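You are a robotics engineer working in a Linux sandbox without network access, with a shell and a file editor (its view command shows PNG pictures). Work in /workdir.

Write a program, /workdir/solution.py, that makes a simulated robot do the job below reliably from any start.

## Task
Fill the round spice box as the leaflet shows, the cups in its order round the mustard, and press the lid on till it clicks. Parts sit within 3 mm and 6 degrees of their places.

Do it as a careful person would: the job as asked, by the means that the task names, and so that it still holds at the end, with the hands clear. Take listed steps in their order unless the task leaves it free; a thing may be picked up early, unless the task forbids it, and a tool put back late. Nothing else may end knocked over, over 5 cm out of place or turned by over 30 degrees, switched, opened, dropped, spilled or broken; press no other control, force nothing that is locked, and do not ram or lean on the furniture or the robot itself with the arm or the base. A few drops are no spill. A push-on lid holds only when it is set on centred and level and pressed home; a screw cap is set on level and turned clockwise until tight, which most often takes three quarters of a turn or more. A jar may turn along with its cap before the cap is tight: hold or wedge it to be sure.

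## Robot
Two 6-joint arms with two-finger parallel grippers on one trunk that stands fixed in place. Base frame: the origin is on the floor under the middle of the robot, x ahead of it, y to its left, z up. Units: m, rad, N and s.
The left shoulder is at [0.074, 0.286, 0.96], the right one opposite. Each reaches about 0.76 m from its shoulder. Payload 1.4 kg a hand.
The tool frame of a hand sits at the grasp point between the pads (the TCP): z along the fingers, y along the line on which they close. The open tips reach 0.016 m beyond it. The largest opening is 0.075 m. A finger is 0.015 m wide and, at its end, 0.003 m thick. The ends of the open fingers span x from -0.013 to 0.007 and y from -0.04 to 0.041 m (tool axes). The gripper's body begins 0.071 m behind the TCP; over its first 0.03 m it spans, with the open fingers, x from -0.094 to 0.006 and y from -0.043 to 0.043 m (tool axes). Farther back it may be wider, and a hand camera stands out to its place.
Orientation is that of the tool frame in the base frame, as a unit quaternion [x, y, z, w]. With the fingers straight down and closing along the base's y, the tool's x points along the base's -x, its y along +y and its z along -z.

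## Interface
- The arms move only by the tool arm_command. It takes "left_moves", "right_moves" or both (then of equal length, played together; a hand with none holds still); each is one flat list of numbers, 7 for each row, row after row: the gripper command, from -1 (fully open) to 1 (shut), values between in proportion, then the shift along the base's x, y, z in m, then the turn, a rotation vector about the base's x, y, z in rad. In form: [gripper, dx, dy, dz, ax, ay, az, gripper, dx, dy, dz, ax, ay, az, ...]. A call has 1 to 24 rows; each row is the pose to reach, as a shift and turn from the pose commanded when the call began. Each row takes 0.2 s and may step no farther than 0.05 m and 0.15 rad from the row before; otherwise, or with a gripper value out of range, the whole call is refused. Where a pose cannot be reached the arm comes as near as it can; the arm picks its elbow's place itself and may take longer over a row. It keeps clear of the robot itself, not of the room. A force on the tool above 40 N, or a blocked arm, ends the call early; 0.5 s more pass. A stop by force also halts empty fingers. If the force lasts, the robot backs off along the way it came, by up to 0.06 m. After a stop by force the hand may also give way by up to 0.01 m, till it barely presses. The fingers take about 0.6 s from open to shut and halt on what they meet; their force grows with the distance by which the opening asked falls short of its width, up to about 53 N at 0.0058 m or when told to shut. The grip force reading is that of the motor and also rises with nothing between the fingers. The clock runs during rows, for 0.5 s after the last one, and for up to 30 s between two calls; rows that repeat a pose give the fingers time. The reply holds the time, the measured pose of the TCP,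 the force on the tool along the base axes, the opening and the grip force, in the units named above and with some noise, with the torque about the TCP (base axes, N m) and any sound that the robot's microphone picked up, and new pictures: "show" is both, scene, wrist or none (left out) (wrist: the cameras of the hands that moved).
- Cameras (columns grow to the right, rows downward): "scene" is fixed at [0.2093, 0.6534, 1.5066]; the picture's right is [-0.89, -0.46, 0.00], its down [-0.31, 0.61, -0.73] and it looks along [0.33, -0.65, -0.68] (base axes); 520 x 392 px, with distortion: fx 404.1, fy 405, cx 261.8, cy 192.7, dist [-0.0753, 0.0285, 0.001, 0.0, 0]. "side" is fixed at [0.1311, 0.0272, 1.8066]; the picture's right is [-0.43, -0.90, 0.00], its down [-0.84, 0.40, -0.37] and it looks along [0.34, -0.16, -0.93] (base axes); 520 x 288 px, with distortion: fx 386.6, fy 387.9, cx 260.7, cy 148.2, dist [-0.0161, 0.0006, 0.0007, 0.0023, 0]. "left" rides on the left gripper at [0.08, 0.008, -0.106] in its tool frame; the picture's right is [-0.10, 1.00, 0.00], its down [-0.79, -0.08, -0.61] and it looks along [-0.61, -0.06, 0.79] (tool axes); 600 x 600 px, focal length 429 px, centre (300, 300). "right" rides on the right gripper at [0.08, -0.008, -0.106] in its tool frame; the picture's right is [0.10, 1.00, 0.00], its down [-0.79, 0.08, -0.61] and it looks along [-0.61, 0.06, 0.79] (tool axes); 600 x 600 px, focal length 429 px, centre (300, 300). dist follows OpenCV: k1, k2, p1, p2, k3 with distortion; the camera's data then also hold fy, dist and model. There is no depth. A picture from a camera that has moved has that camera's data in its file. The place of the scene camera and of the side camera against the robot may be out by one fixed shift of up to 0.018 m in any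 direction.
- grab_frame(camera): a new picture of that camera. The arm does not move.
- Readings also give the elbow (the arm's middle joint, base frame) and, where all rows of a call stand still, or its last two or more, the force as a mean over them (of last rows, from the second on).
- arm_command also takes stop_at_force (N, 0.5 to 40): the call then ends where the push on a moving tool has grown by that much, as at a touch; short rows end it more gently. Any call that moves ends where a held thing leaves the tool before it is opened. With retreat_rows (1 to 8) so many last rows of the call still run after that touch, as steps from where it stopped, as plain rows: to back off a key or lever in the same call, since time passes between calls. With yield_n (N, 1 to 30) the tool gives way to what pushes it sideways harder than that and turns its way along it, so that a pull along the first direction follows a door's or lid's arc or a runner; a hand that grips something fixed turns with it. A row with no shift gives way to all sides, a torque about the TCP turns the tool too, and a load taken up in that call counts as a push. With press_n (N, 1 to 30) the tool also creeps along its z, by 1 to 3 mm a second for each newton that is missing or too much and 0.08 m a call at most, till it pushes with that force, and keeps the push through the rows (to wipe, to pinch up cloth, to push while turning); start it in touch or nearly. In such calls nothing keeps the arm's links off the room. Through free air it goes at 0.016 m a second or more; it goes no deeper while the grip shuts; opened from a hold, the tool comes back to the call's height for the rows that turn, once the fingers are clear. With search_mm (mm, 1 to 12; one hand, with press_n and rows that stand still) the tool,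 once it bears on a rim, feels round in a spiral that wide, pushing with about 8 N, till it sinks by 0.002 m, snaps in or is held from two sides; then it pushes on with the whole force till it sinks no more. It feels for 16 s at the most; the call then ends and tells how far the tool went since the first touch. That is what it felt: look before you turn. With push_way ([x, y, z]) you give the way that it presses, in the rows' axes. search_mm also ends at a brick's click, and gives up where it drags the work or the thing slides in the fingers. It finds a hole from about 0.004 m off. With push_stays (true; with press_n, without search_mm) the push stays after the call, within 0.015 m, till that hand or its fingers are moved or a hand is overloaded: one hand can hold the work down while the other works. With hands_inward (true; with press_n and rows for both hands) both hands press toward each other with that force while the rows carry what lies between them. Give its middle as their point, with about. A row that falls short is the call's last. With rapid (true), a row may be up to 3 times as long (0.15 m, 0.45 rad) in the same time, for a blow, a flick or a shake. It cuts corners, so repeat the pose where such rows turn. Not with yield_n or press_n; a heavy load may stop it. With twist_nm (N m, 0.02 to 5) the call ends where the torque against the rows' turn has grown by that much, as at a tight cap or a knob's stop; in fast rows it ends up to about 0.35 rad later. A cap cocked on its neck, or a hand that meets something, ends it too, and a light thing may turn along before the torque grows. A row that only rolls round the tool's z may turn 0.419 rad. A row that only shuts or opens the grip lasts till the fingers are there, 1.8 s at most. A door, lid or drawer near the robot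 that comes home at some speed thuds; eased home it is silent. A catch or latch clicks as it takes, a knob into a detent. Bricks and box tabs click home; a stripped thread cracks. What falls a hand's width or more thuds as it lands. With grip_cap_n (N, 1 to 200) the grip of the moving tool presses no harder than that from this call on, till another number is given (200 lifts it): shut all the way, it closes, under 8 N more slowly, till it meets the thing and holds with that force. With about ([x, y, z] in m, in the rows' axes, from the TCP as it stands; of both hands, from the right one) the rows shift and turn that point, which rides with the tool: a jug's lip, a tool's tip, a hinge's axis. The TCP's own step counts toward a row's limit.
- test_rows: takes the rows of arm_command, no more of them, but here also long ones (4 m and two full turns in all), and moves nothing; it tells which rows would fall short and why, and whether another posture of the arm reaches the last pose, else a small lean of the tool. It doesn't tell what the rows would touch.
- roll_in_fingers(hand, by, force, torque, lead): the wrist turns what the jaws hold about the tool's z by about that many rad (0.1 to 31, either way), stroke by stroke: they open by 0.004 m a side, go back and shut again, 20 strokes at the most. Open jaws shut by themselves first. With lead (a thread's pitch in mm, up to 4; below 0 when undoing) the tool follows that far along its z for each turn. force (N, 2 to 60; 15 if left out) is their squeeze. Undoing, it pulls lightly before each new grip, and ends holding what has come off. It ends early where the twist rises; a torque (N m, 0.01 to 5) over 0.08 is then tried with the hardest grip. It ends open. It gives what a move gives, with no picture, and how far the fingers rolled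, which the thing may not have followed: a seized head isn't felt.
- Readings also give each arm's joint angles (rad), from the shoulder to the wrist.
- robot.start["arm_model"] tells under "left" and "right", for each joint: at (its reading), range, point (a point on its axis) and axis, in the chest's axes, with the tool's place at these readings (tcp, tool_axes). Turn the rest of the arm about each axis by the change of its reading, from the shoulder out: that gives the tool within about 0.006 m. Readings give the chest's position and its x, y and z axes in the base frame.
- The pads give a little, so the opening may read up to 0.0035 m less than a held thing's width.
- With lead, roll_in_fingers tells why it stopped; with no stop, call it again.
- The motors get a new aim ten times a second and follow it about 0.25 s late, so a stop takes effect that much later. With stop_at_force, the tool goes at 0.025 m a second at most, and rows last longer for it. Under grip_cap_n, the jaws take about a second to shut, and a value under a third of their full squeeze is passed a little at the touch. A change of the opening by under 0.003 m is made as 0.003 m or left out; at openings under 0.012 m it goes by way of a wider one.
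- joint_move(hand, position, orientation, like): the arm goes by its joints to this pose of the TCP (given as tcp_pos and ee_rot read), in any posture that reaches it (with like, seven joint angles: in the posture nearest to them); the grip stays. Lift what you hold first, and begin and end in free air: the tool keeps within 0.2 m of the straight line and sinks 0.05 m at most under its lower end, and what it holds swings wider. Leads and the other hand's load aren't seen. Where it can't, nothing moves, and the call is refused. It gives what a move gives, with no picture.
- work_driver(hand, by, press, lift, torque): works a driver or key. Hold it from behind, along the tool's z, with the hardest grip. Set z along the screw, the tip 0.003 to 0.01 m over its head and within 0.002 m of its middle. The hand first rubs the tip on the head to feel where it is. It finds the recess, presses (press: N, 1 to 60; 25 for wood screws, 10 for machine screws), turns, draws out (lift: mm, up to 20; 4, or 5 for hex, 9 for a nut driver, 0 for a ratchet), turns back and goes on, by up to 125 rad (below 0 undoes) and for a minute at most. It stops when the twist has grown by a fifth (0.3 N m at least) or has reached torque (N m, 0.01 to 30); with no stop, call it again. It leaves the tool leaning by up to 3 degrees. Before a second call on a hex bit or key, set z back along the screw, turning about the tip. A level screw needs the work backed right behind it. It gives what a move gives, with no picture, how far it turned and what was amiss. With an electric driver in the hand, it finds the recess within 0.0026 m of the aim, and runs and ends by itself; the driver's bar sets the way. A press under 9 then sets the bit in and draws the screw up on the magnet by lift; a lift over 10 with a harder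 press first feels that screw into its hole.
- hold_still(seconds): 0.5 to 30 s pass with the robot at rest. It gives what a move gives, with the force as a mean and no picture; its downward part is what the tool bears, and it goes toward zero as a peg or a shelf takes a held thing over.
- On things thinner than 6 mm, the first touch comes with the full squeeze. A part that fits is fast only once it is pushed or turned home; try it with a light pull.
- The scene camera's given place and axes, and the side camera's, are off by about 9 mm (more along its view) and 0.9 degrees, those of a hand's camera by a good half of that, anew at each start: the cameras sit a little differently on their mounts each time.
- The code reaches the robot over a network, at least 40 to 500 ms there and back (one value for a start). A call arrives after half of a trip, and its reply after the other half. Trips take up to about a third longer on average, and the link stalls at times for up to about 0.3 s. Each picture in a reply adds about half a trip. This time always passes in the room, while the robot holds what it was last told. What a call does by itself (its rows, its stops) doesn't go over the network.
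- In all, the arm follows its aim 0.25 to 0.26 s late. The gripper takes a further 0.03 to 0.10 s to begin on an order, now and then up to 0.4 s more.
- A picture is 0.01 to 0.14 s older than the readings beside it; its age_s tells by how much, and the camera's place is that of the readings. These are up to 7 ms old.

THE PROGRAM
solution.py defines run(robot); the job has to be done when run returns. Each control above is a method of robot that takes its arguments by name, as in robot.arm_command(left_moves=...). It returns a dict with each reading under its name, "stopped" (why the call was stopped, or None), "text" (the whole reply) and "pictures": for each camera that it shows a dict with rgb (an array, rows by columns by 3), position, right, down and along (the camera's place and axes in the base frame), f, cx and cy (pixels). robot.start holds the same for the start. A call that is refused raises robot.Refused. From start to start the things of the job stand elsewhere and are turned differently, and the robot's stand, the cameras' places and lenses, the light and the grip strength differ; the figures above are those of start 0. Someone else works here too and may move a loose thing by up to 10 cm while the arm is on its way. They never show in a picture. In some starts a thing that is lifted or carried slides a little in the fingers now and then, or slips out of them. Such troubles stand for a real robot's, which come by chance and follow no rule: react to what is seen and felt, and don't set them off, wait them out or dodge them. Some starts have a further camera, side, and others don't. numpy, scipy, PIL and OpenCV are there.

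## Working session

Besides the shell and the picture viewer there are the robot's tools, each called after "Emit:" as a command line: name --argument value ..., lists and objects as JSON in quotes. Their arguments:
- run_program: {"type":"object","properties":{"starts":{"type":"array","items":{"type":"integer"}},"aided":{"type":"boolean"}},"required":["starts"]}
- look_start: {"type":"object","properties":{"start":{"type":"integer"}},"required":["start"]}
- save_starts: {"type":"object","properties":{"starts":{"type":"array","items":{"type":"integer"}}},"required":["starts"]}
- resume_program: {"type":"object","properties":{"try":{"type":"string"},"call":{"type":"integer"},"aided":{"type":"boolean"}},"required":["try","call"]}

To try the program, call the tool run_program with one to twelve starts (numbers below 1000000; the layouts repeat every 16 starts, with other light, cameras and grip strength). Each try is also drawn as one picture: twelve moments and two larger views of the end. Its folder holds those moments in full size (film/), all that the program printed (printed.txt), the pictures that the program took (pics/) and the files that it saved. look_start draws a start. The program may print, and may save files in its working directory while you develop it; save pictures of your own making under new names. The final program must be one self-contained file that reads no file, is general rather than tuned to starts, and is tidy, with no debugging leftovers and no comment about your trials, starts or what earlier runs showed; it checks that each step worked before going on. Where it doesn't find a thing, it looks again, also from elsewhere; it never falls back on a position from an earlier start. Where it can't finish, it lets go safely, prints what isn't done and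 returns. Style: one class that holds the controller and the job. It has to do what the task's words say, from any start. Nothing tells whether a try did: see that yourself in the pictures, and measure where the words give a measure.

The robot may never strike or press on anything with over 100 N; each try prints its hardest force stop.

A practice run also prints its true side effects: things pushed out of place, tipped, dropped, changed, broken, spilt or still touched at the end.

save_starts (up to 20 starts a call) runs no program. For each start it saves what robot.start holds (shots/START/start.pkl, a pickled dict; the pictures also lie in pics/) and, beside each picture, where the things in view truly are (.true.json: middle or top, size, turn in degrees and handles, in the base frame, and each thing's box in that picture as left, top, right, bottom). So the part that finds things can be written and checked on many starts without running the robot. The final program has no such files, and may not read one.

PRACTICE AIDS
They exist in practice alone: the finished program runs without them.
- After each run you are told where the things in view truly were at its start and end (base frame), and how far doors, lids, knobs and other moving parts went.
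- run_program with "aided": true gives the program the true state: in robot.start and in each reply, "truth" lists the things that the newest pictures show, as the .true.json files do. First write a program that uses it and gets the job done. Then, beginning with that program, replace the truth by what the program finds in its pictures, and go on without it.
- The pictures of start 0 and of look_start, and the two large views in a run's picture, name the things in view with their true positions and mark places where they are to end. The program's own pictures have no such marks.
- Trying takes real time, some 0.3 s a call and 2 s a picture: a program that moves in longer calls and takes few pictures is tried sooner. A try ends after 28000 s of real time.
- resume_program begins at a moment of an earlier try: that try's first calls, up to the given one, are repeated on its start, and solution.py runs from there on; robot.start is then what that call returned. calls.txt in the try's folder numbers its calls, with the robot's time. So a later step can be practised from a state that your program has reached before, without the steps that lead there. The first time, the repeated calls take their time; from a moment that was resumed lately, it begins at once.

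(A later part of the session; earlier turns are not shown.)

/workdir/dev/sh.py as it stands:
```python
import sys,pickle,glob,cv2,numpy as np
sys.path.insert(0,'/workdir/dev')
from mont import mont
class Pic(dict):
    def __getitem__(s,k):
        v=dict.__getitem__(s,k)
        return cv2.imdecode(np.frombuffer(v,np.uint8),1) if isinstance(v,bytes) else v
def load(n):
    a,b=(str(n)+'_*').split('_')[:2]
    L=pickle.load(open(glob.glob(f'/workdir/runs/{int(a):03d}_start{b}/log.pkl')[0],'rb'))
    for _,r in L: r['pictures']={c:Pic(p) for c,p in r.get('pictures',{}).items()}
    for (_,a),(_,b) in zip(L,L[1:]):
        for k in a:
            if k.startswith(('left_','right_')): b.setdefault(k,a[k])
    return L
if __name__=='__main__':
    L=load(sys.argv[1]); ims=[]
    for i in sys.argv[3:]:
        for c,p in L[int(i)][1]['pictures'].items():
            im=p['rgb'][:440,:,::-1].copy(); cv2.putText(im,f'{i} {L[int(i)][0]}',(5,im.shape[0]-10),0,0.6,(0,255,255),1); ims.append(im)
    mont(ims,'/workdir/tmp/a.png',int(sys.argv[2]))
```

```bash
cd /workdir; cat src/b2_shapes.py src/b3_cal.py src/b4_plan.py
```

```text
def finger_corners(opening, side, corners=FINGER_OUTLINE):
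    return (corners + Y * opening / 2) * (1, side, 1)


def fingers_shape(opening):
    return lambda eye: np.vstack([lines(finger_corners(opening, side)) for side in (1, -1)])


def cup_shape(eye):
    """A cup's rim: bright on the near side, while the far side may mirror something dark."""
    rim = np.vstack([circle(CUP_RADIUS, 0, BRIGHTER), circle(CUP_INSIDE, 0, DARKER)])
    rim[rim[:, :3] @ eye < 0, 6] = EITHER
    return rim


def whole_cup_shape(eye):
    sides = bearing(eye) + np.array([1, -1]) * np.arccos(min(CUP_BODY / norm(eye[:2]), 1))
    return np.vstack([cup_shape(eye), facing(circle(CUP_BODY, -0.0335), eye, 0.35),
                      *(lines([side - 0.005 * Z, side - 0.033 * Z]) for side in CUP_BODY * toward(sides))])


def box_wall(eye):
    return np.vstack([facing(circle(0.0835, -0.0135), eye, -0.05), facing(circle(0.0785, -0.0135), eye),
                      facing(circle(0.0785, -0.0455), eye)])


def at_rim(points, eye):
    """Where the lines of sight to these points cross the plane of the rim."""
    return points - (eye - points) * points[:, 2:] / (eye[2] - points[:, 2:])


def box_shape(eye, cups=()):
    """The open box, with as much of the cups at these poses as shows over its rim."""
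    inside = np.vstack([moved(cup_shape(eye), pose) for pose in cups] + [np.zeros((0, 7))])
    return np.vstack([box_wall(eye), circle(BOX_INSIDE, 0, DARKER), circle(BOX_RADIUS, -0.0002),
                      inside[norm(at_rim(inside[:, :3], eye), axis=1) < BOX_INSIDE - 0.001]])


def plate_shape(eye):
    slot = lines([(SLOT_RADIUS + 0.0115 * x, 0.0385 * y, -0.0022) for x, y in SQUARE], 0.003)
    ribs = np.vstack([moved(slot, turn(Z * angle * DEG)) for angle in SLOTS.values()])
    return np.vstack([circle(PLATE_RADIUS), circle(0.0718), circle(0.008, 0.013),
                      rounded(ribs, eye, 0.0012), rounded(ribs, eye, -0.0012)])


def lid_shape(eye):
    return np.vstack([circle(0.083, 0.0322), facing(circle(0.0798, 0.036), eye, -0.3),
                      facing(circle(LID_RADIUS, 0.0005), eye), circle(0.0128, 0.0553),
                      facing(circle(0.0128, 0.046), eye), facing(circle(0.0103, 0.0584), eye)])


def stick_shape(eye):
    end = apply(turn(Y * np.pi / 2), circle(0.0067, 0.0328)[:, :3])
    return contour(np.r_[end, end * (-1, 1, 1)], eye, WARMER)


def spoon_shape(eye, contrast=EITHER):
    corners = np.array(list(product((-0.0324, 0.0155), (-0.0029, 0.0029), (-0.0026, 0.0026))))
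    rounding = 0.0015 * toward(np.arange(12) * 30 * DEG)[:, :2] @ np.linalg.svd(eye[None])[2][1:]
    handle = contour((corners[:, None] + rounding).reshape(-1, 3), eye, contrast)
    bowl = np.vstack([circle(0.0091, 0.0047), circle(0.0075, 0.0047)[::2]])
    return np.vstack([handle[handle[:, 0] < 0.013], moved(bowl, shift(0.025 * X))])


def posts(outline, radius):
    return np.c_[outline[:, :3], np.full(len(outline), radius)]


def kind_of(shape, **figures):
    """What the job has to know about a kind of part, in the part's own axes.

    Finding it: shape (whole, from near by), doubt, colour and period (the turn after which it looks the same),
    support (the least that a true fit has). Its bulk: posts (x, y, top, radius) down to bottom.
    Holding it: hold (the height of the fingers' ends), width, force, openings (the last one to let go) and play (its
    doubt in the fingers); headings, offsets and tilts of the hand on it, leans while taking it, and spins that
    leave it the same.
    Setting it down: heights over its place at which it is lined up, and the margin within which it is left.
    """
    usual = dict(whole=shape, doubt=LOOSE, colour=None, period=1, support=0.6, play=HELD, margin=0.002,
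                 headings=(0,), offsets=(0,), tilts=range(5, 36, 5), leans=(0,), spins=(0,))
    return SimpleNamespace(shape=shape, **{**usual, **figures})


BOX = kind_of(box_shape, posts=posts(circle(0.079), 0.003), bottom=-BOX_HEIGHT)
CUP = kind_of(cup_shape, whole=whole_cup_shape, support=0.53,
              posts=np.array([(0, 0, 0, CUP_RADIUS)]), bottom=-CUP_HEIGHT,
              hold=-0.012, width=0.048, force=20, openings=(0.07, 0.06, 0.0507),
              offsets=(-0.0025, 0, 0.0025), spins=np.arange(0, 360, 7.5),
              heights=(0.051, 0.026, 0.0025), margin=0.0014)
PLATE = kind_of(plate_shape, colour=BRASS, period=120, support=0.63, bottom=-0.0085,
                posts=np.r_[posts(circle(0.0755), 0.004), [(0, 0, PLATE_FLOOR, 0.075), (0, 0, 0.013, 0.01)]],
                hold=0.0005, width=0.02, force=35, openings=(0.034,), headings=range(0, 360, 10),
                heights=(0.018, 0.009, 0.002))
SPOON = kind_of(spoon_shape, whole=lambda eye: spoon_shape(eye, WARMER), colour=BRASS, period=360, support=0.8,
                posts=np.r_[posts(lines([(-0.032, 0, 0.004), (0.02, 0, 0.004)]), 0.0045), [(0.025, 0, 0.0045, 0.009)]],
                bottom=-0.004, hold=-0.002, width=0.009, force=12, openings=(0.021, 0.0135), play=LEVEL,
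                headings=(0, 180), offsets=(-0.006,), tilts=range(-25, 36, 5), leans=range(-30, 31, 5),
                heights=(0.02, 0.008, 0.001))
STICK = kind_of(stick_shape, doubt=LYING, colour=CINNAMON, period=180, support=0.74,
                posts=posts(lines([(-0.03, 0, 0.007), (0.03, 0, 0.007)]), 0.007), bottom=-0.0065,
                hold=-0.0025, width=0.013, force=12, openings=(0.03, 0.024, 0.0175), play=SLIDING,
                tilts=range(-25, 36, 5), leans=range(-30, 31, 5), spins=(0, 180), heights=(0.02, 0.008, 0.001))
LID = kind_of(lid_shape, support=0.77, posts=np.array([(0, 0, 0.037, LID_RADIUS), (0, 0, 0.058, 0.013)]), bottom=0.0,
              hold=0.0425, width=0.026, force=45, openings=(0.05, 0.04), spins=range(0, 360, 10),
              heights=(0.036, 0.019, 0.009))
KINDS = {"box": BOX, **dict.fromkeys(CUPS, CUP), "plate": PLATE, "spoon": SPOON,
         **dict.fromkeys(STICKS, STICK), "lid": LID}

# Each part's place: spoon and sticks in the plate's axes, all else in those of the box.
SLOTS = {"spoon": 0, STICKS[0]: 120, STICKS[1]: 240}
PLACES = {"mustard": shift(-0.008 * Z),
          **{name: shift(RING_RADIUS * toward(-60 * DEG * (k + 1)) - 0.008 * Z) for k, name in enumerate(RING)},
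          "plate": shift(0.0025 * Z),
          **{name: turn(Z * angle * DEG) @ shift((SLOT_RADIUS, 0, PLATE_FLOOR - KINDS[name].bottom))
             @ turn(Z * 90 * DEG) for name, angle in SLOTS.items()},
          "lid": shift(-0.0135 * Z)}


def carrier(name):
    return "plate" if name in SLOTS else "box"


def facing_like(kind, pose, angle):
    """Of the poses in which a part looks the same as in this one, that whose x is nearest to a bearing."""
    wanted = angle - bearing(pose[:3, 0])
    return pose @ turn(Z * (wanted - wrapped(wanted, kind.period * DEG)))


def view_middle(view, height):
    """The point at this height that the free part of the picture shows in its middle."""
    eye, ray = origin(view.pose), view.pose[:3, :3] @ SIGHT
    return eye + ray * (height - eye[2]) / ray[2]


def spot_shape(view, kind, height):
    """Guesses at the poses of things of this kind at this height."""
    middle = view_middle(view, height)
    spots = middle + grid(0.26, 0.0014 if kind.colour else 0.002)
    spots = spots[np.all(abs(project(view, spots) - view.centre) < view.centre, 1)]
    if kind.colour:
        pixels = project(view, spots)
        colours = -np.diff(np.log(lookup(cv2.blur(view.rgb, (5, 5)), pixels) + 5) - view.steel)
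        spots = spots[np.argsort(norm(colours - kind.colour, axis=1) - lookup(view.clear, pixels))[:1200]]
    turns = [turn(Z * angle * DEG) for angle in range(0, kind.period, 4)]
    scores = np.array([match(view, kind.shape, placed(turned, middle), spots - middle) for turned in turns])
    guesses = []
    for _ in range(6):
        turned, spot = np.unravel_index(scores.argmax(), scores.shape)
        guesses.append(placed(turns[turned], spots[spot]))
        scores[:, norm(spots - spots[spot], axis=1) < 0.012] = 0
    return guesses


def spot_cups(view, height):
    """Guesses at the poses of cups: bright rings near this height, the plainest first."""
    eye = origin(view.pose)
    line = np.arange(-300, 301) * 0.001
    plane = view_middle(view, height) + np.stack(np.meshgrid(line, line, 0), -1)[:, :, 0]
    pixels = project(view, plane)
    bright = np.log(sample(view.tone, pixels)[..., 0] + 20)
    ridge = np.tanh((bright - cv2.GaussianBlur(bright, (0, 0), 3)) / 0.05) * lookup(view.clear, pixels)
    scales = np.exp(np.linspace(-0.24, 0.24, 13))
    distance = np.hypot(*np.mgrid[-32:33, -32:33])
    rings = [np.exp(-(distance - 500 * (CUP_RADIUS + CUP_INSIDE) * scale) ** 2) for scale in scales]
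    scores = np.array([cv2.filter2D(ridge, -1, ring / ring.sum()) for ring in rings])
    best = scores.max(0)
    spots = np.argwhere((best > 0.5) & (best == cv2.dilate(best, np.ones((41, 41)))))
    return [shift(eye + (plane[row, column] - eye) / scales[scores[:, row, column].argmax()])
            for row, column in sorted(spots, key=lambda spot: -best[tuple(spot)])]


def colour_at(view, points):
    """The logarithm of the typical colour at these points."""
    pixels = project(view, points)
    pixels = pixels[lookup(view.clear, pixels) >= lookup(view.clear, pixels).max()]
    return np.log(np.median(lookup(view.rgb, pixels), 0) + 5)


def has_colour(view, kind, pose):
    """Whether the thing at this pose has, on top of its middle, the colour of this kind."""
    colour = -np.diff(colour_at(view, apply(pose, grid(0.002, 0.001, kind.posts[:, 2].max()))) - view.steel)
    return kind.colour in (None, min((BRASS, CINNAMON), key=lambda known: norm(colour - known)))


def rim_colour(view, pose):
    return colour_at(view, apply(pose, circle(0.022)[:, :3]))


def spice_in(view, pose):
    """The name of the spice in the cup at this pose."""
    spice = grid(0.016, 0.002, (-CUP_HEIGHT / 2,))
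    spice = spice[np.argsort(norm(at_rim(spice, apply(inv(pose), origin(view.pose))), axis=1))[:50]]
    red, green, blue = colour_at(view, apply(pose, spice)) - rim_colour(view, pose)
    return min(CUPS, key=lambda name: norm(np.subtract((red, red - green, green - blue), COLOURS[name]) * (0.2, 2, 1)))


def posts_at(kind, pose):
    return np.c_[apply(pose, kind.posts[:, :3]), kind.posts[:, 3]]


def bulk(kind, pose):
    """Points that enclose a part."""
    tops = (kind.posts[:, None, :3] + kind.posts[:, None, 3:] * toward(np.arange(24) * 15 * DEG)).reshape(-1, 3)
    return apply(pose, np.r_[tops, tops * (1, 1, 0) + kind.bottom * Z])


def overlap(kind, first, second):
    """Whether two things of a kind would stand in each other's way at these poses."""
    one, other = posts_at(kind, first), posts_at(kind, second)
    return np.any(norm(one[:, None, :2] - other[:, :2], axis=-1) < other[:, 3])


def spot(view, kind, height, expected=()):
    """The poses of all things of a kind that the view shows near this height, the plainest first.

    Where a thing is expected, less of its outline has to be plain.
    """
    guesses = [levelled(pose) for pose in expected]
    guesses += spot_cups(view, height) if kind is CUP else spot_shape(view, kind, height)
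    fits = [fit(view, kind.shape, guess, kind.doubt) for guess in guesses]
    poses = []
    for found in sorted(fits, key=lambda found: -found.support):
        needed = kind.support - 0.11 * any(norm(origin(found.pose - pose)) < 0.008 for pose in expected)
        plain = found.support > needed and found.seen > 0.75 and has_colour(view, kind, found.pose)
        resting = kind is CUP or abs(found.pose[2, 3] - height) < 0.016
        if plain and resting and not any(overlap(kind, found.pose, pose) for pose in poses):
            poses.append(found.pose)
    return poses


def solve_calibration(arm, sightings):
    """Set the arm's joint errors and camera mount so that all sightings of a cup agree, at one height.

    A sighting is a cup's name, the joint angles as read, and the cup's place in the camera's axes.
    Gives the height of the cups' rims, and the typical disagreement that is left.
    """
    cups = np.array([CUPS.index(name) for name, _, _ in sightings])
    postures, posture_of = np.unique([joints for _, joints, _ in sightings], axis=0, return_inverse=True)
    local = np.array([point for _, _, point in sightings])
    mount, arm.middle = arm.mount, postures.mean(0)
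    doubt = np.r_[0.001, [2 * DEG] * 5, 0.01, 0.015, 0.015, 0.04, 0.015, 0.005, [0.7 * DEG] * 3]

    def places(figures):
        arm.offsets, arm.gains, arm.mount = figures[:6], figures[6:12], turn(figures[12:15]) @ mount
        cameras = np.array([true_tool(arm, joints) @ arm.mount for joints in postures])[posture_of.ravel()]
        rays = np.einsum("nij,nj->ni", cameras[:, :3, :3], local)
        return cameras[:, :3, 3] + rays, unit(rays)

    def errors(figures):
        points, rays = places(figures)
        apart = points - np.c_[figures[16:].reshape(-1, 2)[cups], np.full(len(cups), figures[15])]
        return np.c_[np.cross(apart, rays), np.sum(apart * rays, 1) / 5]

    first = places(np.zeros(15))[0]
    spots = [np.median(first[cups == cup, :2], 0) if cup in cups else (0, 0) for cup in range(len(CUPS))]
    figures = np.r_[np.zeros(15), np.median(first[:, 2]), np.ravel(spots)]
    for scale in (8, 2):
        figures = least_squares(lambda trial: np.r_[errors(trial).ravel() / 0.0005, trial[:15] / doubt],
                                figures, loss="cauchy", f_scale=scale, x_scale=0.01, max_nfev=60).x
    return figures[15], np.median(norm(errors(figures), axis=1))


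def solve_mount(arm, views):
    """Set the camera's place on the hand from where these views show the wide open fingers."""
    views = [make_view(view.picture, arm.mount) for view in views]
    shape = fingers_shape(WIDE_OPEN)
    shifts = grid(0.024, 0.001, np.arange(-7, 8) * 0.003) @ arm.mount[:3, :3].T
    guess = shift(shifts[sum(match(view, shape, np.eye(4), shifts) for view in views[::2]).argmax()])
    astray = [origin(refine(view, shape, guess, guess, [0.003] * 3 + [0.0001] * 3).pose) for view in views]
    arm.mount = shift(-np.median(astray, 0)) @ arm.mount


def hand_points(opening):
    """Points on the fingers, the camera and the gripper's body, in tool axes."""
    z = np.array([0.016, 0.0138, 0.01, 0.006, 0.001, -0.006, -0.016, -0.035])[:, None, None]
    x = 0.0065 - np.linspace(0, 1, 4)[:, None] * np.where(z > 0.015, 0.002, 0.0115 + 0.766 * (0.0138 - z))
    y = opening / 2 + np.arange(2) * (0.0028 + 0.207 * (0.016 - z))
    finger = np.stack(np.broadcast_arrays(x, y, z), -1).reshape(-1, 3)
    half = np.r_[finger, [(0.1, 0.025, -0.085), (-0.094, 0.05, -0.06)]]
    return np.r_[half, half * (1, -1, 1)]


def clearance(points, obstacles):
    """How near the points come to a table of posts."""
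    apart = points[:, None] - obstacles[:, :3]
    return np.maximum(np.hypot(apart[..., 0], apart[..., 1]) - obstacles[:, 3], apart[..., 2]).min()


def best_stance(arm, kind, pose, grasp, obstacles, leans, openings):
    """The best way to have the hand round a part at this pose: its merit, the part's spin, lean and opening."""
    floor = (*origin(pose) + kind.bottom * Z, 1.0)
    obstacles = np.r_[obstacles[norm(obstacles[:, :2] - pose[:2, 3], axis=1) < obstacles[:, 3] + 0.07], [floor]]
    hands = [(opening, hand_points(opening)) for opening in openings]
    stances = []
    for spin, lean in product(kind.spins, leans):
        tool = pose @ turn(Z * spin * DEG) @ turn(X * lean * DEG) @ grasp
        stretch = max(0.006 - leeway(arm, shift(0.045 * Z) @ tool), 0)
        strain = stretch + 0.0002 * readings_for(arm, tool)[5] ** 2 + 0.00002 * abs(lean)
        for opening, points in hands:
            room = min(clearance(apply(tool, points), obstacles), 0.003) if strain < 0.02 else -1
            stances.append((room + 0.1 * opening - strain, turn(Z * spin * DEG), turn(X * lean * DEG), opening))
    return max(stances, key=lambda stance: stance[0])


def plan_transfer(arm, kind, source, place, obstacles):
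    """How to hold a part so that the arm reaches, and the fingers have room, at its source and its place."""
    plans, release = [], shift(kind.heights[-1] * Z) @ place
    for heading, offset, tilt in product(kind.headings, kind.offsets, kind.tilts):
        hand = hand_down(heading * DEG, tilt * DEG) @ shift(-PAD)
        grasp = shift((offset, 0, kind.hold - apply(hand, FINGER_OUTLINE)[:, 2].min())) @ hand
        taking, spin, lean, opening = best_stance(arm, kind, source, grasp, obstacles, kind.leans, kind.openings)
        setting, last_spin, _, _ = best_stance(arm, kind, release, grasp, obstacles, (0,), kind.openings[-1:])
        merit = taking + setting - 0.001 * np.tan((tilt + 37) * DEG) - 0.1 * abs(offset)
        plans.append(SimpleNamespace(merit=merit, opening=opening, take=spin @ lean @ grasp, held=inv(last_spin @ grasp)))
    return max(plans, key=lambda plan: plan.merit)
```

```bash
cd /workdir; cat dev/dbg.py dev/q.sh dev/build.sh dev/res.py; for r in runs/029_*; do echo "== $r"; grep -E 'NUDGE|FAILED|LOST|END|!!|try [2-9]' $r/dbg.txt | cut -c1-130 | head -20; done
```

```text
# ---- development only ----
OUT = open('dbg.txt', 'w') if 'REPLAY' not in globals() else sys.stdout
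FITS = []
_fit = fit
def fit(*a, **k):
    f = _fit(*a, **k); FITS.append(f); return f
def mm(v, k=1000): return '[' + ' '.join('%.1f' % (a * k) for a in v) + ']'
def d6(e): return mm(e[:3]) + mm(e[3:], 1 / DEG)
TN = {'box': ('round', .024), 'plate': ('inner', -.002), 'lid': ('spice box lid', -.029), 'spoon': ('little', 0), **{n: (n, .018) for n in CUPS}}
class Dbg(SpiceBoxJob):
    def say(s, *a): print(len(s.robot.log) - 1, *a, file=OUT, flush=True)
    def true(s, n):
        T = s.robot.log[-1][1].get('truth', [])
        key, dz = TN.get(n, ('cinnamon', 0))
        c = [(np.array(t['centre']) + dz * Z, t) for t in T if t['name'].startswith(key)]
        return min(c, key=lambda c: norm(c[0] - origin(s.poses[n]))) if c and n in s.poses else (None, None)
    def rel(s, n):
        (a, t), (b, _) = s.true(n), s.true(carrier(n))
        if a is None or b is None: return ''
        return 'est-true %s yaw %.1f tilt %s' % (mm(origin(s.poses[n] - s.poses[carrier(n)]) - (a - b)), wrapped(bearing(s.poses[n][:3, 0]) - t['yaw'] * DEG, np.pi / 6) / DEG * (KINDS[n].period > 1), t['tilt'])
    def send(s, arm, changes, **o):
        ok = super().send(arm, changes, **o); r = s.reading
        extra = [l for l in r['text'].split('\n') if not l.startswith(('time', 'left_', 'right_', 'chest', 'left joints', 'right joints', 'stops so', 'stopped in'))]
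        if not ok or extra: s.say('!!', r['stopped'], extra, 'F', r[arm.hand + '_contact_force'], 'op', s.opening(arm))
        return ok
    def set_fingers(s, arm, opening, *a):
        super().set_fingers(arm, opening, *a); s.say('fingers', opening, s.opening(arm), s.reading[arm.hand + '_gripper_force'])
    def calibrate(s, arm):
        z = super().calibrate(arm); s.say('cal', arm.hand, '%.4f' % z, mm(arm.offsets, 1 / DEG), mm(arm.gains), mm(origin(arm.mount))); return z
    def notice(s, view, name, *a, **k):
        n = len(FITS); seen = super().notice(view, name, *a, **k)
        s.say('notice', name, len(seen), name in seen, ' '.join('%.2f' % a for a in sorted((f.support for f in FITS[n:] if f.seen > .75), reverse=True)[:7]) if name not in CUPS else ''); return seen
    def track(s, view, name, shape, *a, **k):
        before = s.poses[name]; ok = super().track(view, name, shape, *a, **k); f = FITS[-1]
        s.line = getattr(s, 'line', '') + ' %s %.2f/%.2f %s' % (name[:5], f.support, f.seen, d6(difference(f.pose, before)))
        s.robot.log[-1][1].setdefault('marks', []).append(trace(view, shape, f.pose)[1][lookup(view.clear, trace(view, shape, f.pose)[1]) > 0])
        if not ok: s.say('LOST', s.line); s.line = ''
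        return ok
    def steer(s, arm, goal, heights, measure, *a, **k):
        def m():
            s.line = ''; g = measure()
            if g is not None: s.say('  at', d6(difference(s.tool(arm), g)), s.line, s.rel(arm.load.name) if arm.load else '', 'Fz %.0f' % s.reading[arm.hand + '_contact_force'][2])
            return g
        ok = super().steer(arm, goal, heights, m, *a, **k)
        if not ok: s.say('STEER FAILED')
        return ok
    def sight(s, arm, resting=False):
        if not resting: return super().sight(arm)
        s.line = ''; h = s.tool(arm) @ arm.load.held; g = super().sight(arm, True)
        if g is not None: s.say('  TOUCH', d6(difference(s.tool(arm), g)), 'held', d6(difference(s.tool(arm) @ arm.load.held, h)), s.line, s.rel(arm.load.name), 'Fz %.0f' % s.reading[arm.hand + '_contact_force'][2])
        return g
    def travel(s, arm, goal):
        if 'pick' in [f.name for f in traceback.extract_stack()[-2:]]: s.say('  plan op', arm.opening, 'tilt %.0f lean %.0f' % (np.arcsin(-goal[2, 0]) / DEG, np.arcsin(goal[2, 1]) / DEG), 'leeway %.1f' % (1000 * leeway(arm, goal)))
        return super().travel(arm, goal)
    def pick(s, arm, name):
        s.say('PICK', name, 'try', s.tries[name], mm(origin(s.poses[name])), 't', s.reading['time']); return super().pick(arm, name)
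    def inspect(s, names, *a, **k):
        r = super().inspect(names, *a, **k); s.keep()
        for n in names:
            if n in s.packed: s.say('  packed', n, s.in_place(n), d6(difference(facing_like(KINDS[n], s.packed[n], bearing(PLACES[n][:3, 0])), PLACES[n])), s.rel(n))
        return r
    def nudge(s, arm, name):
        s.say('NUDGE', name, 'try', s.tries[name], mm(origin(s.poses[name] - s.place_of(name)))); s.nudging = name; super().nudge(arm, name); s.nudging = None
    def settle(s, view, name):
        ok = super().settle(view, name)
        if getattr(s, 'nudging', None): s.say('   cup', mm(origin(s.poses[name] - s.place_of(name))), '%.2f/%.2f' % (FITS[-1].support, FITS[-1].seen), s.rel(name))
        return ok
    def press(s, arm, force, **o):
        r = super().press(arm, force, **o); s.say('PRESS', force, o, r, s.reading['left_tcp_pos'], s.reading['left_contact_force']); return r
    def pack(s, arm, names):
        s.say('PACK', names)
        s.keep(); return super().pack(arm, names)
    def keep(s): s.robot.log[-1][1]['state'] = pickle.dumps({k: v for k, v in vars(s).items() if k not in ('robot', 'reading', 'fill')})
def run(robot):
    R = Recorder(robot); t0 = time.time(); j = Dbg(R)
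    try:
        if 'STATE' in globals():
            vars(j).update(pickle.loads(STATE)); j.fill = lambda: RESUME(j)
        j.run()
    finally:
        j.say('END real %.0f s, sim %.0f s' % (time.time() - t0, j.reading['time']), {k: v for k, v in j.tries.items() if v != 1})
        if 'REPLAY' not in globals(): R.save()
#!/bin/bash
# dev/q.sh RUN FROM TO [short]: lines of dbg.txt
awk -v a=$2 -v b=$3 '$1>=a && $1<=b' /workdir/runs/*$1*/dbg.txt | if [ -n "$4" ]; then sed -E 's/( [0-9.]+\/[0-9.]+) \[[^]]*\]\[[^]]*\]/\1/g; s/\]\[[^]]*\]/]/; s/ yaw -?0.0//; s/ +/ /g; s/est-true/e/'; else cat; fi | cut -c1-210
#!/bin/bash
# dev/build.sh [dbg [extra files]]
cd /workdir
if [ "$1" = dbg ]; then shift; cat src/*.py dev/rec.py dev/dbg.py "$@" > solution.py; else cat src/*.py > solution.py; fi
python3 -m py_compile solution.py && wc -l solution.py
"""python3 dev/res.py RUN K 'code' : build a debug solution that resumes with the K-th saved state of RUN"""
import sys,subprocess; sys.path.insert(0,'/workdir/dev')
from sh import *
L=load(sys.argv[1]); I=[i for i,(_,r) in enumerate(L) if 'state' in r]; i=int(sys.argv[2]); print(I); assert i in I
open('/workdir/tmp/resume.py','w').write('STATE=%r\ndef RESUME(self):\n%s\n'%(L[i][1]['state'],'\n'.join('    '+l for l in sys.argv[3].split('\n'))))
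subprocess.run(['/workdir/dev/build.sh','dbg','tmp/resume.py'])
== runs/029_start208
151 LOST  turme 0.25/1.00 [0.4 -0.0 -0.4][0.0 -0.0 -0.0]
151 LOST  turme 0.36/1.00 [3.7 9.9 1.6][-1.2 -0.3 -0.1]
151 STEER FAILED
160 PICK turmeric try 2 [473.7 -285.5 783.1] t 349.4
237 NUDGE fennel try 1 [1.9 -0.5 0.0]
508 !! None ['heard: snap'] F [-6.0, 4.8, 21.3] op 0.0252
516 END real 2140 s, sim 1192 s {'turmeric': 2, 'fennel': 2}
== runs/029_start209
107 NUDGE mustard try 1 [0.3 1.4 0.0]
129 LOST  urad  0.12/1.00 [-0.1 -0.7 0.8][0.0 0.0 0.0]
129 LOST  urad  0.13/1.00 [-0.2 -0.8 1.0][0.2 0.1 0.0]
129 STEER FAILED
136 PICK urad dal try 2 [639.5 -172.7 783.1] t 316.0
192 NUDGE chilli try 1 [0.4 1.4 0.0]
245 NUDGE turmeric try 1 [0.9 1.1 -0.0]
324 NUDGE turmeric try 2 [0.3 -1.8 -0.0]
380 NUDGE cumin try 1 [-0.7 -1.2 0.0]
618 !! None ['heard: snap'] F [-7.4, 4.4, 23.3] op 0.025
626 END real 2406 s, sim 1449 s {'mustard': 2, 'urad dal': 2, 'chilli': 2, 'turmeric': 3, 'cumin': 2}
== runs/029_start210
173 NUDGE turmeric try 1 [-1.5 -0.6 -0.0]
284 NUDGE cumin try 1 [0.6 1.4 -0.0]
476 !! stopped in row 1 (right hand): the held thing left the tool; the commanded pose is now the measured one [] F [-1.5, -0.6, 0
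477 STEER FAILED
485 PICK first stick try 2 [466.7 -5.5 797.6] t 1033.1
570 !! None ['heard: snap'] F [-3.2, 2.6, 21.3] op 0.0244
578 END real 2234 s, sim 1267 s {'turmeric': 2, 'cumin': 2, 'first stick': 2}
== runs/029_start211
165 NUDGE turmeric try 1 [0.9 1.2 -0.0]
265 NUDGE urad dal try 1 [-0.9 1.3 -0.0]
282 NUDGE fennel try 1 [3.3 0.6 -0.0]
359 !! stopped in row 5 (left hand): the held thing left the tool; the commanded pose is now the measured one [] F [-2.0, -0.1, -0
370 PICK plate try 2 [415.0 287.7 759.1] t 874.2
520 PICK first stick try 2 [463.8 56.5 797.6] t 1264.0
568 !! None ['heard: snap'] F [-7.7, 5.1, 22.9] op 0.0246
576 END real 2452 s, sim 1432 s {'urad dal': 2, 'turmeric': 2, 'fennel': 2, 'plate': 2, 'first stick': 2}
== runs/029_start216
86 !! stopped in row 5 (right hand): the held thing left the tool; the commanded pose is now the measured one [] F [-1.7, 0.0, 0.4
90 PICK mustard try 2 [526.0 -362.3 786.2] t 223.7
135 LOST  urad  0.68/0.82 [2.4 -0.8 2.9][0.0 -0.1 -0.0] box 0.25/0.65 [-1.3 -2.7 -1.1][-0.1 -0.1 -0.0]
135 STEER FAILED
147 PICK urad dal try 2 [617.0 -259.8 790.1] t 320.9
160 !! stopped in row 7 (right hand): the held thing left the tool; the commanded pose is now the measured one [] F [-3.7, -1.3, -
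199 END real 635 s, sim 444 s {'mustard': 2, 'urad dal': 2, 'chilli': 0, 'turmeric': 0, 'chana dal': 0, 'fennel': 0, 'cumin': 0, '
== runs/029_start218
402 LOST  plate 0.70/0.55 [-0.2 0.6 0.1][-0.1 -0.0 0.3] first 0.41/0.87 [-0.4 -1.9 -0.0][-0.0 0.0 1.3]
468 !! None ['heard: snap'] F [-4.8, 2.9, 21.5] op 0.0248
476 END real 1955 s, sim 1159 s {}
== runs/029_start220
89 NUDGE mustard try 1 [2.1 0.4 -0.0]
228 NUDGE chana dal try 1 [1.6 0.0 0.0]
264 NUDGE chana dal try 2 [-2.2 0.5 -0.0]
512 STEER FAILED
519 PICK first stick try 2 [464.8 5.7 794.5] t 1163.8
641 !! None ['heard: snap'] F [-4.4, 2.8, 15.3] op 0.0246
649 END real 2405 s, sim 1462 s {'mustard': 2, 'chana dal': 3, 'first stick': 2}
== runs/029_start221
472 !! None ['heard: snap'] F [-7.5, 5.0, 23.6] op 0.0248
480 END real 1802 s, sim 1042 s {}
== runs/029_start222
186 NUDGE urad dal try 1 [1.1 1.5 0.0]
207 NUDGE turmeric try 1 [0.1 1.8 -0.0]
324 NUDGE urad dal try 2 [-0.7 2.6 0.0]
349 NUDGE fennel try 1 [2.1 -0.2 -0.0]
546 PICK second stick try 2 [561.4 -151.8 757.8] t 1307.3
623 !! None ['heard: snap'] F [-8.7, 4.2, 25.1] op 0.0245
631 END real 2599 s, sim 1522 s {'urad dal': 3, 'turmeric': 2, 'fennel': 2, 'second stick': 2}
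== runs/029_start223
285 NUDGE urad dal try 1 [-1.2 1.3 0.0]
519 !! None ['heard: snap'] F [-5.6, 2.8, 22.7] op 0.0247
527 END real 2086 s, sim 1162 s {'urad dal': 2}
```

```bash
cd /workdir; dev/q.sh 029_start216 0 200 2>&1 | cut -c1-200; ls runs/029_start216 runs/029_start216/film; cat dev/show.py dev/crop.py dev/truth.py dev/dv.py | cut -c1-220
```

```text
37 cal right 0.7840 [-0.0 -0.4 -1.5 -5.2 -0.9 0.9] [-8.6 5.7 1.9 -7.0 -0.4 -1.3] [78.0 -4.0 -105.2]
39 notice mustard 5 True 
41 notice mustard 3 True 
43 notice chana dal 4 False 
45 notice chana dal 2 False 
47 notice chana dal 0 False 
49 notice chana dal 4 True 
51 notice chana dal 4 True 
53 notice box 0 False 0.36 0.34 0.31 0.30 0.30
55 notice box 1 True 0.79 0.38
57 notice box 1 True 0.81 0.80 0.40 0.36 0.36 0.31 0.30
57 PACK ('mustard', 'urad dal', 'chilli', 'turmeric', 'chana dal', 'fennel', 'cumin')
61 fingers 0.01 0.0116 0.0
66 notice box 1 True 0.66 0.60 0.40 0.29
70 fingers 0.01 0.0104 0.0
74 notice box 1 True 0.70 0.69 0.45 0.43 0.38 0.38
76 notice mustard 3 True 
76 PICK mustard try 1 [527.6 -362.7 786.6] t 196.6
76   plan op 0.07 tilt 5 lean 1 leeway 31.5
79   at [0.7 -0.3 42.5][0.1 -0.3 -0.0]  musta 0.93/1.00 [0.4 0.9 -1.0][-0.1 -0.0 -0.1]  Fz 2
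81   at [-1.0 -0.1 18.9][0.2 0.4 0.0]  musta 0.94/1.00 [0.0 -1.1 0.4][-0.1 -0.0 -0.1]  Fz 1
83   at [0.1 -0.1 0.2][0.0 0.1 0.2]  musta 0.96/1.00 [-0.1 1.4 -0.6][-0.1 -0.0 -0.1]  Fz -1
85 fingers 0 0.0468 16.7
86 !! stopped in row 5 (right hand): the held thing left the tool; the commanded pose is now the measured one [] F [-1.7, 0.0, 0.4] op 0.0292
88 notice box 1 True 0.69 0.68 0.40 0.40 0.39 0.36 0.28
88 notice mustard 0 False 
90 notice mustard 3 True 
90 PICK mustard try 2 [526.0 -362.3 786.2] t 223.7
90   plan op 0.07 tilt 6 lean 1 leeway 33.7
93   at [-0.9 0.8 41.1][0.3 0.4 -0.1]  musta 0.93/1.00 [-0.0 -1.0 -0.4][-0.1 -0.0 -0.1]  Fz 1
95   at [0.7 0.1 19.6][0.1 0.4 0.1]  musta 0.94/1.00 [-0.4 0.2 -0.5][-0.2 0.0 -0.1]  Fz 1
97   at [0.3 0.3 1.2][0.1 0.1 0.4]  musta 0.96/1.00 [-0.1 0.9 -0.1][-0.2 -0.0 -0.1]  Fz 1
99 fingers 0 0.0464 16.8
103   at [0.8 1.6 50.2][0.2 -1.3 -0.1]  musta 0.87/0.84 [0.8 0.4 -2.2][0.5 -1.0 -0.0] box 0.79/0.60 [0.9 -0.2 -1.4][0.3 0.2 0.1] est-true [-1.0 -0.4 0.3] yaw -0.0 tilt 1 Fz 1
105   at [0.8 0.7 52.1][-0.1 -0.5 -0.1]  musta 0.86/0.84 [0.0 0.0 -0.1][0.2 -0.0 0.0] box 0.79/0.60 [0.0 0.5 0.3][0.1 0.1 0.0] est-true [-0.1 -0.2 0.1] yaw -0.0 tilt 0 Fz -1
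107   at [-0.7 -1.2 27.1][-0.3 -0.0 -0.1]  box 0.80/0.60 [-0.1 0.1 -0.3][0.2 -0.1 -0.0] est-true [-0.7 -0.1 0.1] yaw -0.0 tilt 0 Fz -0
109   at [0.2 -1.2 3.2][-0.4 0.1 -0.1]  box 0.77/0.60 [-0.2 -0.0 -0.7][0.1 0.0 0.0] est-true [0.2 0.9 0.2] yaw -0.0 tilt 1 Fz 0
111   at [0.5 -0.6 3.1][0.1 -0.1 0.3]  box 0.78/0.59 [0.1 0.0 -0.2][0.0 -0.0 -0.0] est-true [-0.5 0.5 0.2] yaw -0.0 tilt 0 Fz -1
113 fingers 0.0507 0.0512 0.2
116 notice box 1 True 0.69 0.69 0.43 0.41 0.37 0.36 0.34
116 notice mustard 1 True 
116   packed mustard True [0.9 0.6 0.0][-0.0 0.0 -0.1] est-true [-0.3 0.0 0.0] yaw -0.0 tilt 0
118 notice urad dal 1 True 
118 PICK urad dal try 1 [614.1 -261.6 789.0] t 267.4
118   plan op 0.07 tilt 21 lean 1 leeway 17.3
121   at [2.3 -1.0 46.7][0.1 -1.0 0.2]  urad  0.92/1.00 [0.7 1.0 -1.2][-0.2 0.1 -0.1]  Fz 0
123   at [1.0 -0.1 44.5][0.3 -0.6 0.1]  urad  0.93/1.00 [0.1 0.8 0.1][-0.0 0.1 -0.0]  Fz 0
125   at [0.5 -0.3 20.4][0.0 -0.0 0.1]  urad  0.96/1.00 [-1.0 0.0 -0.6][-0.1 0.0 -0.1]  Fz 0
127   at [0.6 -0.0 1.9][0.1 -0.0 0.1]  urad  0.97/1.00 [-0.6 -0.2 -0.7][-0.1 0.0 -0.0]  Fz -0
129   at [0.7 -0.1 0.4][-0.1 -0.3 -0.1]  urad  0.95/1.00 [-0.1 -0.7 0.2][-0.0 -0.1 -0.0]  Fz -0
131 fingers 0 0.0472 16.9
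135 LOST  urad  0.68/0.82 [2.4 -0.8 2.9][0.0 -0.1 -0.0] box 0.25/0.65 [-1.3 -2.7 -1.1][-0.1 -0.1 -0.0]
135 STEER FAILED
140 fingers 0.0507 0.0504 0.0
143 notice box 1 True 0.67 0.44 0.41 0.28 0.18
145 notice box 1 True 0.68 0.68
145 notice mustard 1 True 
145   packed mustard True [1.1 0.4 -0.0][-0.0 0.0 -0.2] est-true [0.4 0.0 -0.0] yaw 0.0 tilt 0
147 notice urad dal 1 True 
147 PICK urad dal try 2 [617.0 -259.8 790.1] t 320.9
147   plan op 0.07 tilt 26 lean 0 leeway 33.8
150   at [1.7 -0.8 43.9][0.2 0.0 -0.1]  urad  0.95/1.00 [-1.5 0.2 -2.8][-0.1 -0.1 -0.1]  Fz 0
152   at [1.6 -0.2 21.4][-0.0 0.0 0.2]  urad  0.96/1.00 [-0.4 1.2 0.2][-0.1 -0.1 -0.1]  Fz -1
154   at [1.2 -0.2 2.9][0.1 0.0 0.1]  urad  0.95/1.00 [-0.2 -0.9 -1.2][-0.0 -0.1 -0.1]  Fz 0
156   at [0.2 0.2 1.2][0.0 0.1 0.3]  urad  0.96/1.00 [0.2 1.1 0.0][-0.0 0.0 -0.0]  Fz 0
158 fingers 0 0.0472 16.5
160 !! stopped in row 7 (right hand): the held thing left the tool; the commanded pose is now the measured one [] F [-3.7, -1.3, -0.3] op 0.03
162 notice box 1 True 0.67 0.67 0.66 0.39 0.36
162 notice mustard 1 True 
162   packed mustard True [1.0 0.4 -0.0][-0.0 0.0 -0.0] est-true [0.5 0.0 -0.0] yaw 0.0 tilt 0
164 notice urad dal 0 False 
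166 notice urad dal 1 False 
168 notice urad dal 1 False 
170 notice urad dal 3 False 
172 notice urad dal 3 True 
174 notice urad dal 1 False 
176 notice urad dal 1 False 
178 notice urad dal 2 False 
180 notice urad dal 0 False 
182 notice urad dal 0 False 
184 notice urad dal 1 True 
186 notice urad dal 0 False 
189 notice urad dal 2 False 
191 notice urad dal 4 False 
193 notice urad dal 2 False 
195 notice urad dal 1 False 
197 notice urad dal 3 False 
199 END real 635 s, sim 444 s {'mustard': 2, 'urad dal': 2, 'chilli': 0, 'turmeric': 0, 'chana dal': 0, 'fennel': 0, 'cumin': 0, 'plate': 0, 'spoon': 0, 'first stick': 0, 'second stick': 0, 'lid': 0}
runs/029_start216:
calls.txt
dbg.txt
film
film.png
log.pkl
pics
printed.txt
solution.py

runs/029_start216/film:
00_0s.png
01_23s.png
02_48s.png
03_69s.png
04_100s.png
05_133s.png
06_165s.png
07_207s.png
08_251s.png
09_299s.png
10_378s.png
11_444s.png
"""python3 dev/show.py RUN COLS ZOOM idx... : pictures with fitted outlines -> tmp/a.png"""
import sys; sys.path.insert(0,'/workdir/dev')
from sh import *
L=load(sys.argv[1]); k=float(sys.argv[3]); ims=[]
for i in sys.argv[4:]:
    r=L[int(i.rstrip('n'))][1]
    for c,p in r['pictures'].items():
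        im=cv2.resize((255*(p['rgb'][:440,:,::-1]/255)**.8).astype(np.uint8),None,fx=k,fy=k,interpolation=cv2.INTER_CUBIC)
        for m in ([] if i.endswith('n') else r.get('marks',[])):
            for u in m: cv2.circle(im,tuple(int(a) for a in ((u+0.5)*k-0.5)*16),12,(0,0,255),-1,cv2.LINE_AA,4)
        cv2.putText(im,i,(5,im.shape[0]-10),0,0.6,(0,255,255),1); ims.append(im)
mont(ims,'/workdir/tmp/a.png',int(sys.argv[2]))
"""python3 dev/crop.py RUN COLS ZOOM x0 y0 x1 y1 idx[n]... : cropped pictures with fitted outlines -> tmp/a.png"""
import sys; sys.path.insert(0,'/workdir/dev')
from sh import *
L=load(sys.argv[1]); k=float(sys.argv[3]); ims=[]; x0,y0,x1,y1=map(int,sys.argv[4:8])
for i in sys.argv[8:]:
    r=L[int(i.rstrip('n'))][1]
    for c,p in r['pictures'].items():
        im=cv2.resize((255*(p['rgb'][y0:y1,x0:x1,::-1]/255)**.8).astype(np.uint8),None,fx=k,fy=k,interpolation=cv2.INTER_CUBIC)
        for m in ([] if i.endswith('n') else r.get('marks',[])):
            for u in m: cv2.circle(im,tuple(int(a) for a in ((u-(x0,y0)+0.5)*k-0.5)*16),12,(0,0,255),-1,cv2.LINE_AA,4)
        cv2.putText(im,i,(5,im.shape[0]-10),0,0.6,(0,255,255),1); ims.append(im)
mont(ims,'/workdir/tmp/a.png',int(sys.argv[2]))
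"""python3 dev/truth.py RUN FROM TO name... : true poses whenever they change"""
import sys; sys.path.insert(0,'/workdir/dev')
from sh import *
L=load(sys.argv[1]); old=None
for i in range(int(sys.argv[2]),min(int(sys.argv[3]),len(L))):
    tag,r=L[i]; s=' '.join('%s %s y%d t%d'%(n,(np.array(t['centre'])*1000).round().astype(int),t['yaw'],t['tilt']) for n in sys.argv[4:] for t in r.get('truth',[]) if t['name'].startswith(n))
    if s and s!=old: print(i,'/'.join(x for x in tag.split('/') if x not in('send','<genexpr>'))[-22:],s); old=s
import sys; sys.path.insert(0,'/workdir/dev')
from sh import *
for f in sorted(glob.glob('/workdir/src/*.py')): exec(compile(open(f).read(),f,'exec'))
np.set_printoptions(precision=2,suppress=True,linewidth=170)
def draw(view,items,k=1,gamma=0.7):
    im=cv2.resize((255*(view.rgb[:,:,::-1]/255)**gamma).astype(np.uint8),None,fx=k,fy=k,interpolation=cv2.INTER_CUBIC)
    for shape,pose in items:
        _,px,_,_=trace(view,shape,pose)
        for u,s in zip(px,lookup(view.clear,px)):
            if s: cv2.circle(im,tuple(int(a) for a in ((u+0.5)*k-0.5)*16),16,(0,0,255),-1,cv2.LINE_AA,4)
    return im
def onz(view,u,z):
    d=view.pose[:3,:3]@np.r_[(np.array(u)-view.centre)/view.focal,1]; c=origin(view.pose); return c+d*(z-c[2])/d[2]
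def raw(r,h): return make_view(r['pictures'][h],read_camera(r['pictures'][h]))
def tr(r,n): return [t for t in r['truth'] if t['name'].startswith(n)]
def refine_all(views,poses,mk,par,free,doubt,it=6):
    """joint fit of shape parameters over several views"""
    par=np.array(par,float); poses=list(poses)
    for i in range(it):
        reach=4 if i<2 else 2; D=[]
        for v,p in zip(views,poses):
            _,px,n,c=trace(v,mk(par),p); g,w=nearest_edges(v,px,n,c,reach); D.append((px+n*g[:,None],n,w,apply(inv(p),origin(v.pose))))
        def f(x):
            q=par.copy(); q[free]+=x[:len(free)]; out=[x[:len(free)]*100]
            for j,(v,p,(u,n,w,eye)) in enumerate(zip(views,poses,D)):
                d=x[len(free)+6*j:][:6]; P=apply(nudged(p,d),mk(q)(eye)[:,:3]); out+=[w*((project(v,P)-u)*n).sum(1),d/np.array(doubt)]
            return np.concatenate(out)
        s=least_squares(f,np.zeros(len(free)+6*len(views)),loss='cauchy',f_scale=0.7,x_scale=1e-3); par[free]+=s.x[:len(free)]
        poses=[nudged(p,s.x[len(free)+6*j:][:6]) for j,p in enumerate(poses)]
    return par,poses
def P(r,h):
    T=shift(r[h+'_tcp_pos']); T[:3,:3]=Rotation.from_quat(r[h+'_ee_rot']).as_matrix(); return T
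def mask(v,T,op):
    for side in (1,-1): v=without(v,apply(T,finger_corners(op,side,np.r_[FINGER_OUTLINE,FINGER_ROOT])),False)
    v.clear[440:]=0
    return v
SURV=['9_100']+['10_%d'%s for s in (101,102,103,105,107,109,110)]
def finger_mount(rs,h,mount):
    V=[make_view(r['pictures'][h],mount) for r in rs]; fs=fingers_shape(0.075)
    sh=grid(0.02,0.001,np.arange(-0.018,0.0181,0.003))@mount[:3,:3].T
    g=shift(sh[sum(match(v,fs,np.eye(4),sh) for v in V[:3]).argmax()])
    F=np.array([origin(fit(v,fs,g,[.003]*3+[.0001]*3).pose) for v in V])
    return shift(-np.median(F,0))@mount,F
def cview(arm,r):
    h=arm.hand; T=true_tool(arm,joints_for(arm,read_tool(r,h))[0])
    v=mask(make_view(r['pictures'][h],T@arm.mount),T,r[h+'_opening']); v.tool=T; return v
def calib(L,h,idx):
    arm=read_arm(L[0][1],h); rs=[L[i][1] for i in idx]; arm.mount=finger_mount(rs,h,placed(arm.mount,np.array([.08,.008 if h=='left' else -.008,-.106])))[0]; S=[]; TR=[]
    for r in rs:
        v=cview(arm,r)
        for g in spot_cups(v,0.78):
            f=fit(v,cup_shape,g,[.01,.01,.01,.05,.05,.001])
            if f.support>0.5 and f.seen>0.8:
                n=spice_in(v,f.pose); S.append((n,joints_for(arm,read_tool(r,h))[0],origin(inv(v.pose)@f.pose))); TR.append(np.array(tr(r,n)[0]['centre'])+0.018*Z)
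    z,e=solve_calibration(arm,S)
    Pts=np.array([apply(true_tool(arm,q)@arm.mount,p) for _,q,p in S])
    f=least_squares(lambda f:(apply(shift(f[:3])@turn(Z*f[3]),Pts)-TR).ravel(),np.zeros(4),loss='soft_l1',f_scale=5e-4).x
    arm.stand=shift(f[:3])@turn(Z*f[3]); print(len(S),'res %.2f'%(e*1000),arm.offsets/DEG,arm.gains*1000)
    return arm
def arms(): return pickle.load(open('/workdir/tmp/arms.pkl','rb'))
def flines(corners,counts,contrast=0):
    c=np.array(corners,float); out=[]
    for a,b,n in zip(c[:-1],c[1:],counts):
        out.append(np.c_[a+(b-a)*((np.arange(n)+.5)/n)[:,None],np.tile(unit(b-a),(n,1)),np.full(n,contrast)])
    return np.vstack(out)
def rzmap(V,Ps,r0,r1,z0,z1,st,k=2):
    rr,zz=np.meshgrid(np.arange(r0,r1,st),np.arange(z1,z0,-st)); acc={j:np.zeros(rr.shape+(2,)) for j in range(3)}
    for v,P_ in zip(V,Ps):
        match(v,cup_shape,P_,np.zeros((1,3))); e=bearing(apply(inv(P_),origin(v.pose))); mag=np.hypot(*[norm(s,axis=-1) for s in v.slopes]); mag=mag/(mag+.04)
        for a in np.arange(-180,180,5):
            j=0 if abs(a)<60 else 1 if abs(a)<120 else 2
            px=project(v,apply(P_,rr[...,None]*toward(e+a*DEG)+zz[...,None]*Z)); w=lookup(v.clear,px); acc[j][...,0]+=w*sample(mag,px); acc[j][...,1]+=w
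    acc[3]=sum(acc.values())
    ims=[cv2.resize(cv2.applyColorMap(np.clip(a[...,0]/(a[...,1]+1)*380,0,255).astype(np.uint8),cv2.COLORMAP_TURBO),None,fx=k,fy=k) for a in acc.values()]
    for im in ims:
        for z in range(-60,60,5): cv2.putText(im,'_%d'%z,(0,int((z1-z/1000)/st*k)),0,.35,(255,255,255))
        for x in range(0,100,5): cv2.putText(im,'|%d'%x,(int((x/1000-r0)/st*k)-1,10),0,.35,(255,255,255))
    return ims
def job_at(L,i,hand='right'):
    """the job with the last state saved before entry i, and the view of entry i"""
    j=SpiceBoxJob.__new__(SpiceBoxJob); k=max(k for k in range(i+1) if 'state' in L[k][1]); vars(j).update(pickle.loads(L[k][1]['state']))
    j.reading=[r for _,r in L[:i+1] if 'time' in r][-1]; j.robot=SimpleNamespace(grab_frame=lambda camera: L[i][1])
    return j,j.view(getattr(j,hand))
```

```bash
cd /workdir; python3 dev/truth.py 29_216 55 200 round urad 2>&1 | cut -c1-160; python3 dev/show.py 29_216 3 0.9 135 162n 164n 172n 174n 184n 2>&1 | cut -c1-200
```

```text
55 fill/find/look_at round [548 -99 764] y-86 t0 urad [ 579 -266  762] y-90 t0
62 ack/draw_box_near/move round [456 -95 764] y-86 t0 urad [ 579 -266  762] y-90 t0
63 ack/draw_box_near/move round [393 -93 764] y-85 t0 urad [ 579 -266  762] y-90 t0
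71 ack/draw_box_near/move round [385 -92 764] y-85 t0 urad [ 579 -266  762] y-90 t0
132 ravel/travel/rise/move round [385 -92 764] y-85 t0 urad [ 575 -266  811] y-90 t1
133 ace/travel/travel/move round [352 -57 764] y-96 t0 urad [345 -79 820] y-103 t5
134 place/steer/steer/move round [352 -57 764] y-96 t0 urad [341 -76 817] y-103 t3
136 ravel/travel/rise/move round [352 -57 764] y-96 t0 urad [340 -77 820] y-103 t3
137 ack/travel/travel/move round [352 -57 764] y-96 t0 urad [ 575 -265  811] y-90 t2
138 transfer/put_back/move round [352 -57 764] y-96 t0 urad [ 582 -264  767] y-90 t4
139 et_fingers/set_fingers round [352 -57 764] y-96 t0 urad [ 581 -264  767] y-90 t4
140 et_fingers/set_fingers round [352 -57 764] y-96 t0 urad [ 583 -265  762] y-90 t0
158 et_fingers/set_fingers round [352 -57 764] y-96 t0 urad [ 583 -264  762] y-90 t0
159 ravel/travel/rise/move round [352 -57 764] y-96 t0 urad [ 581 -263  816] y-90 t1
160 ace/travel/travel/move round [352 -57 764] y-96 t0 urad [ 492 -190  766] y-98 t26
```

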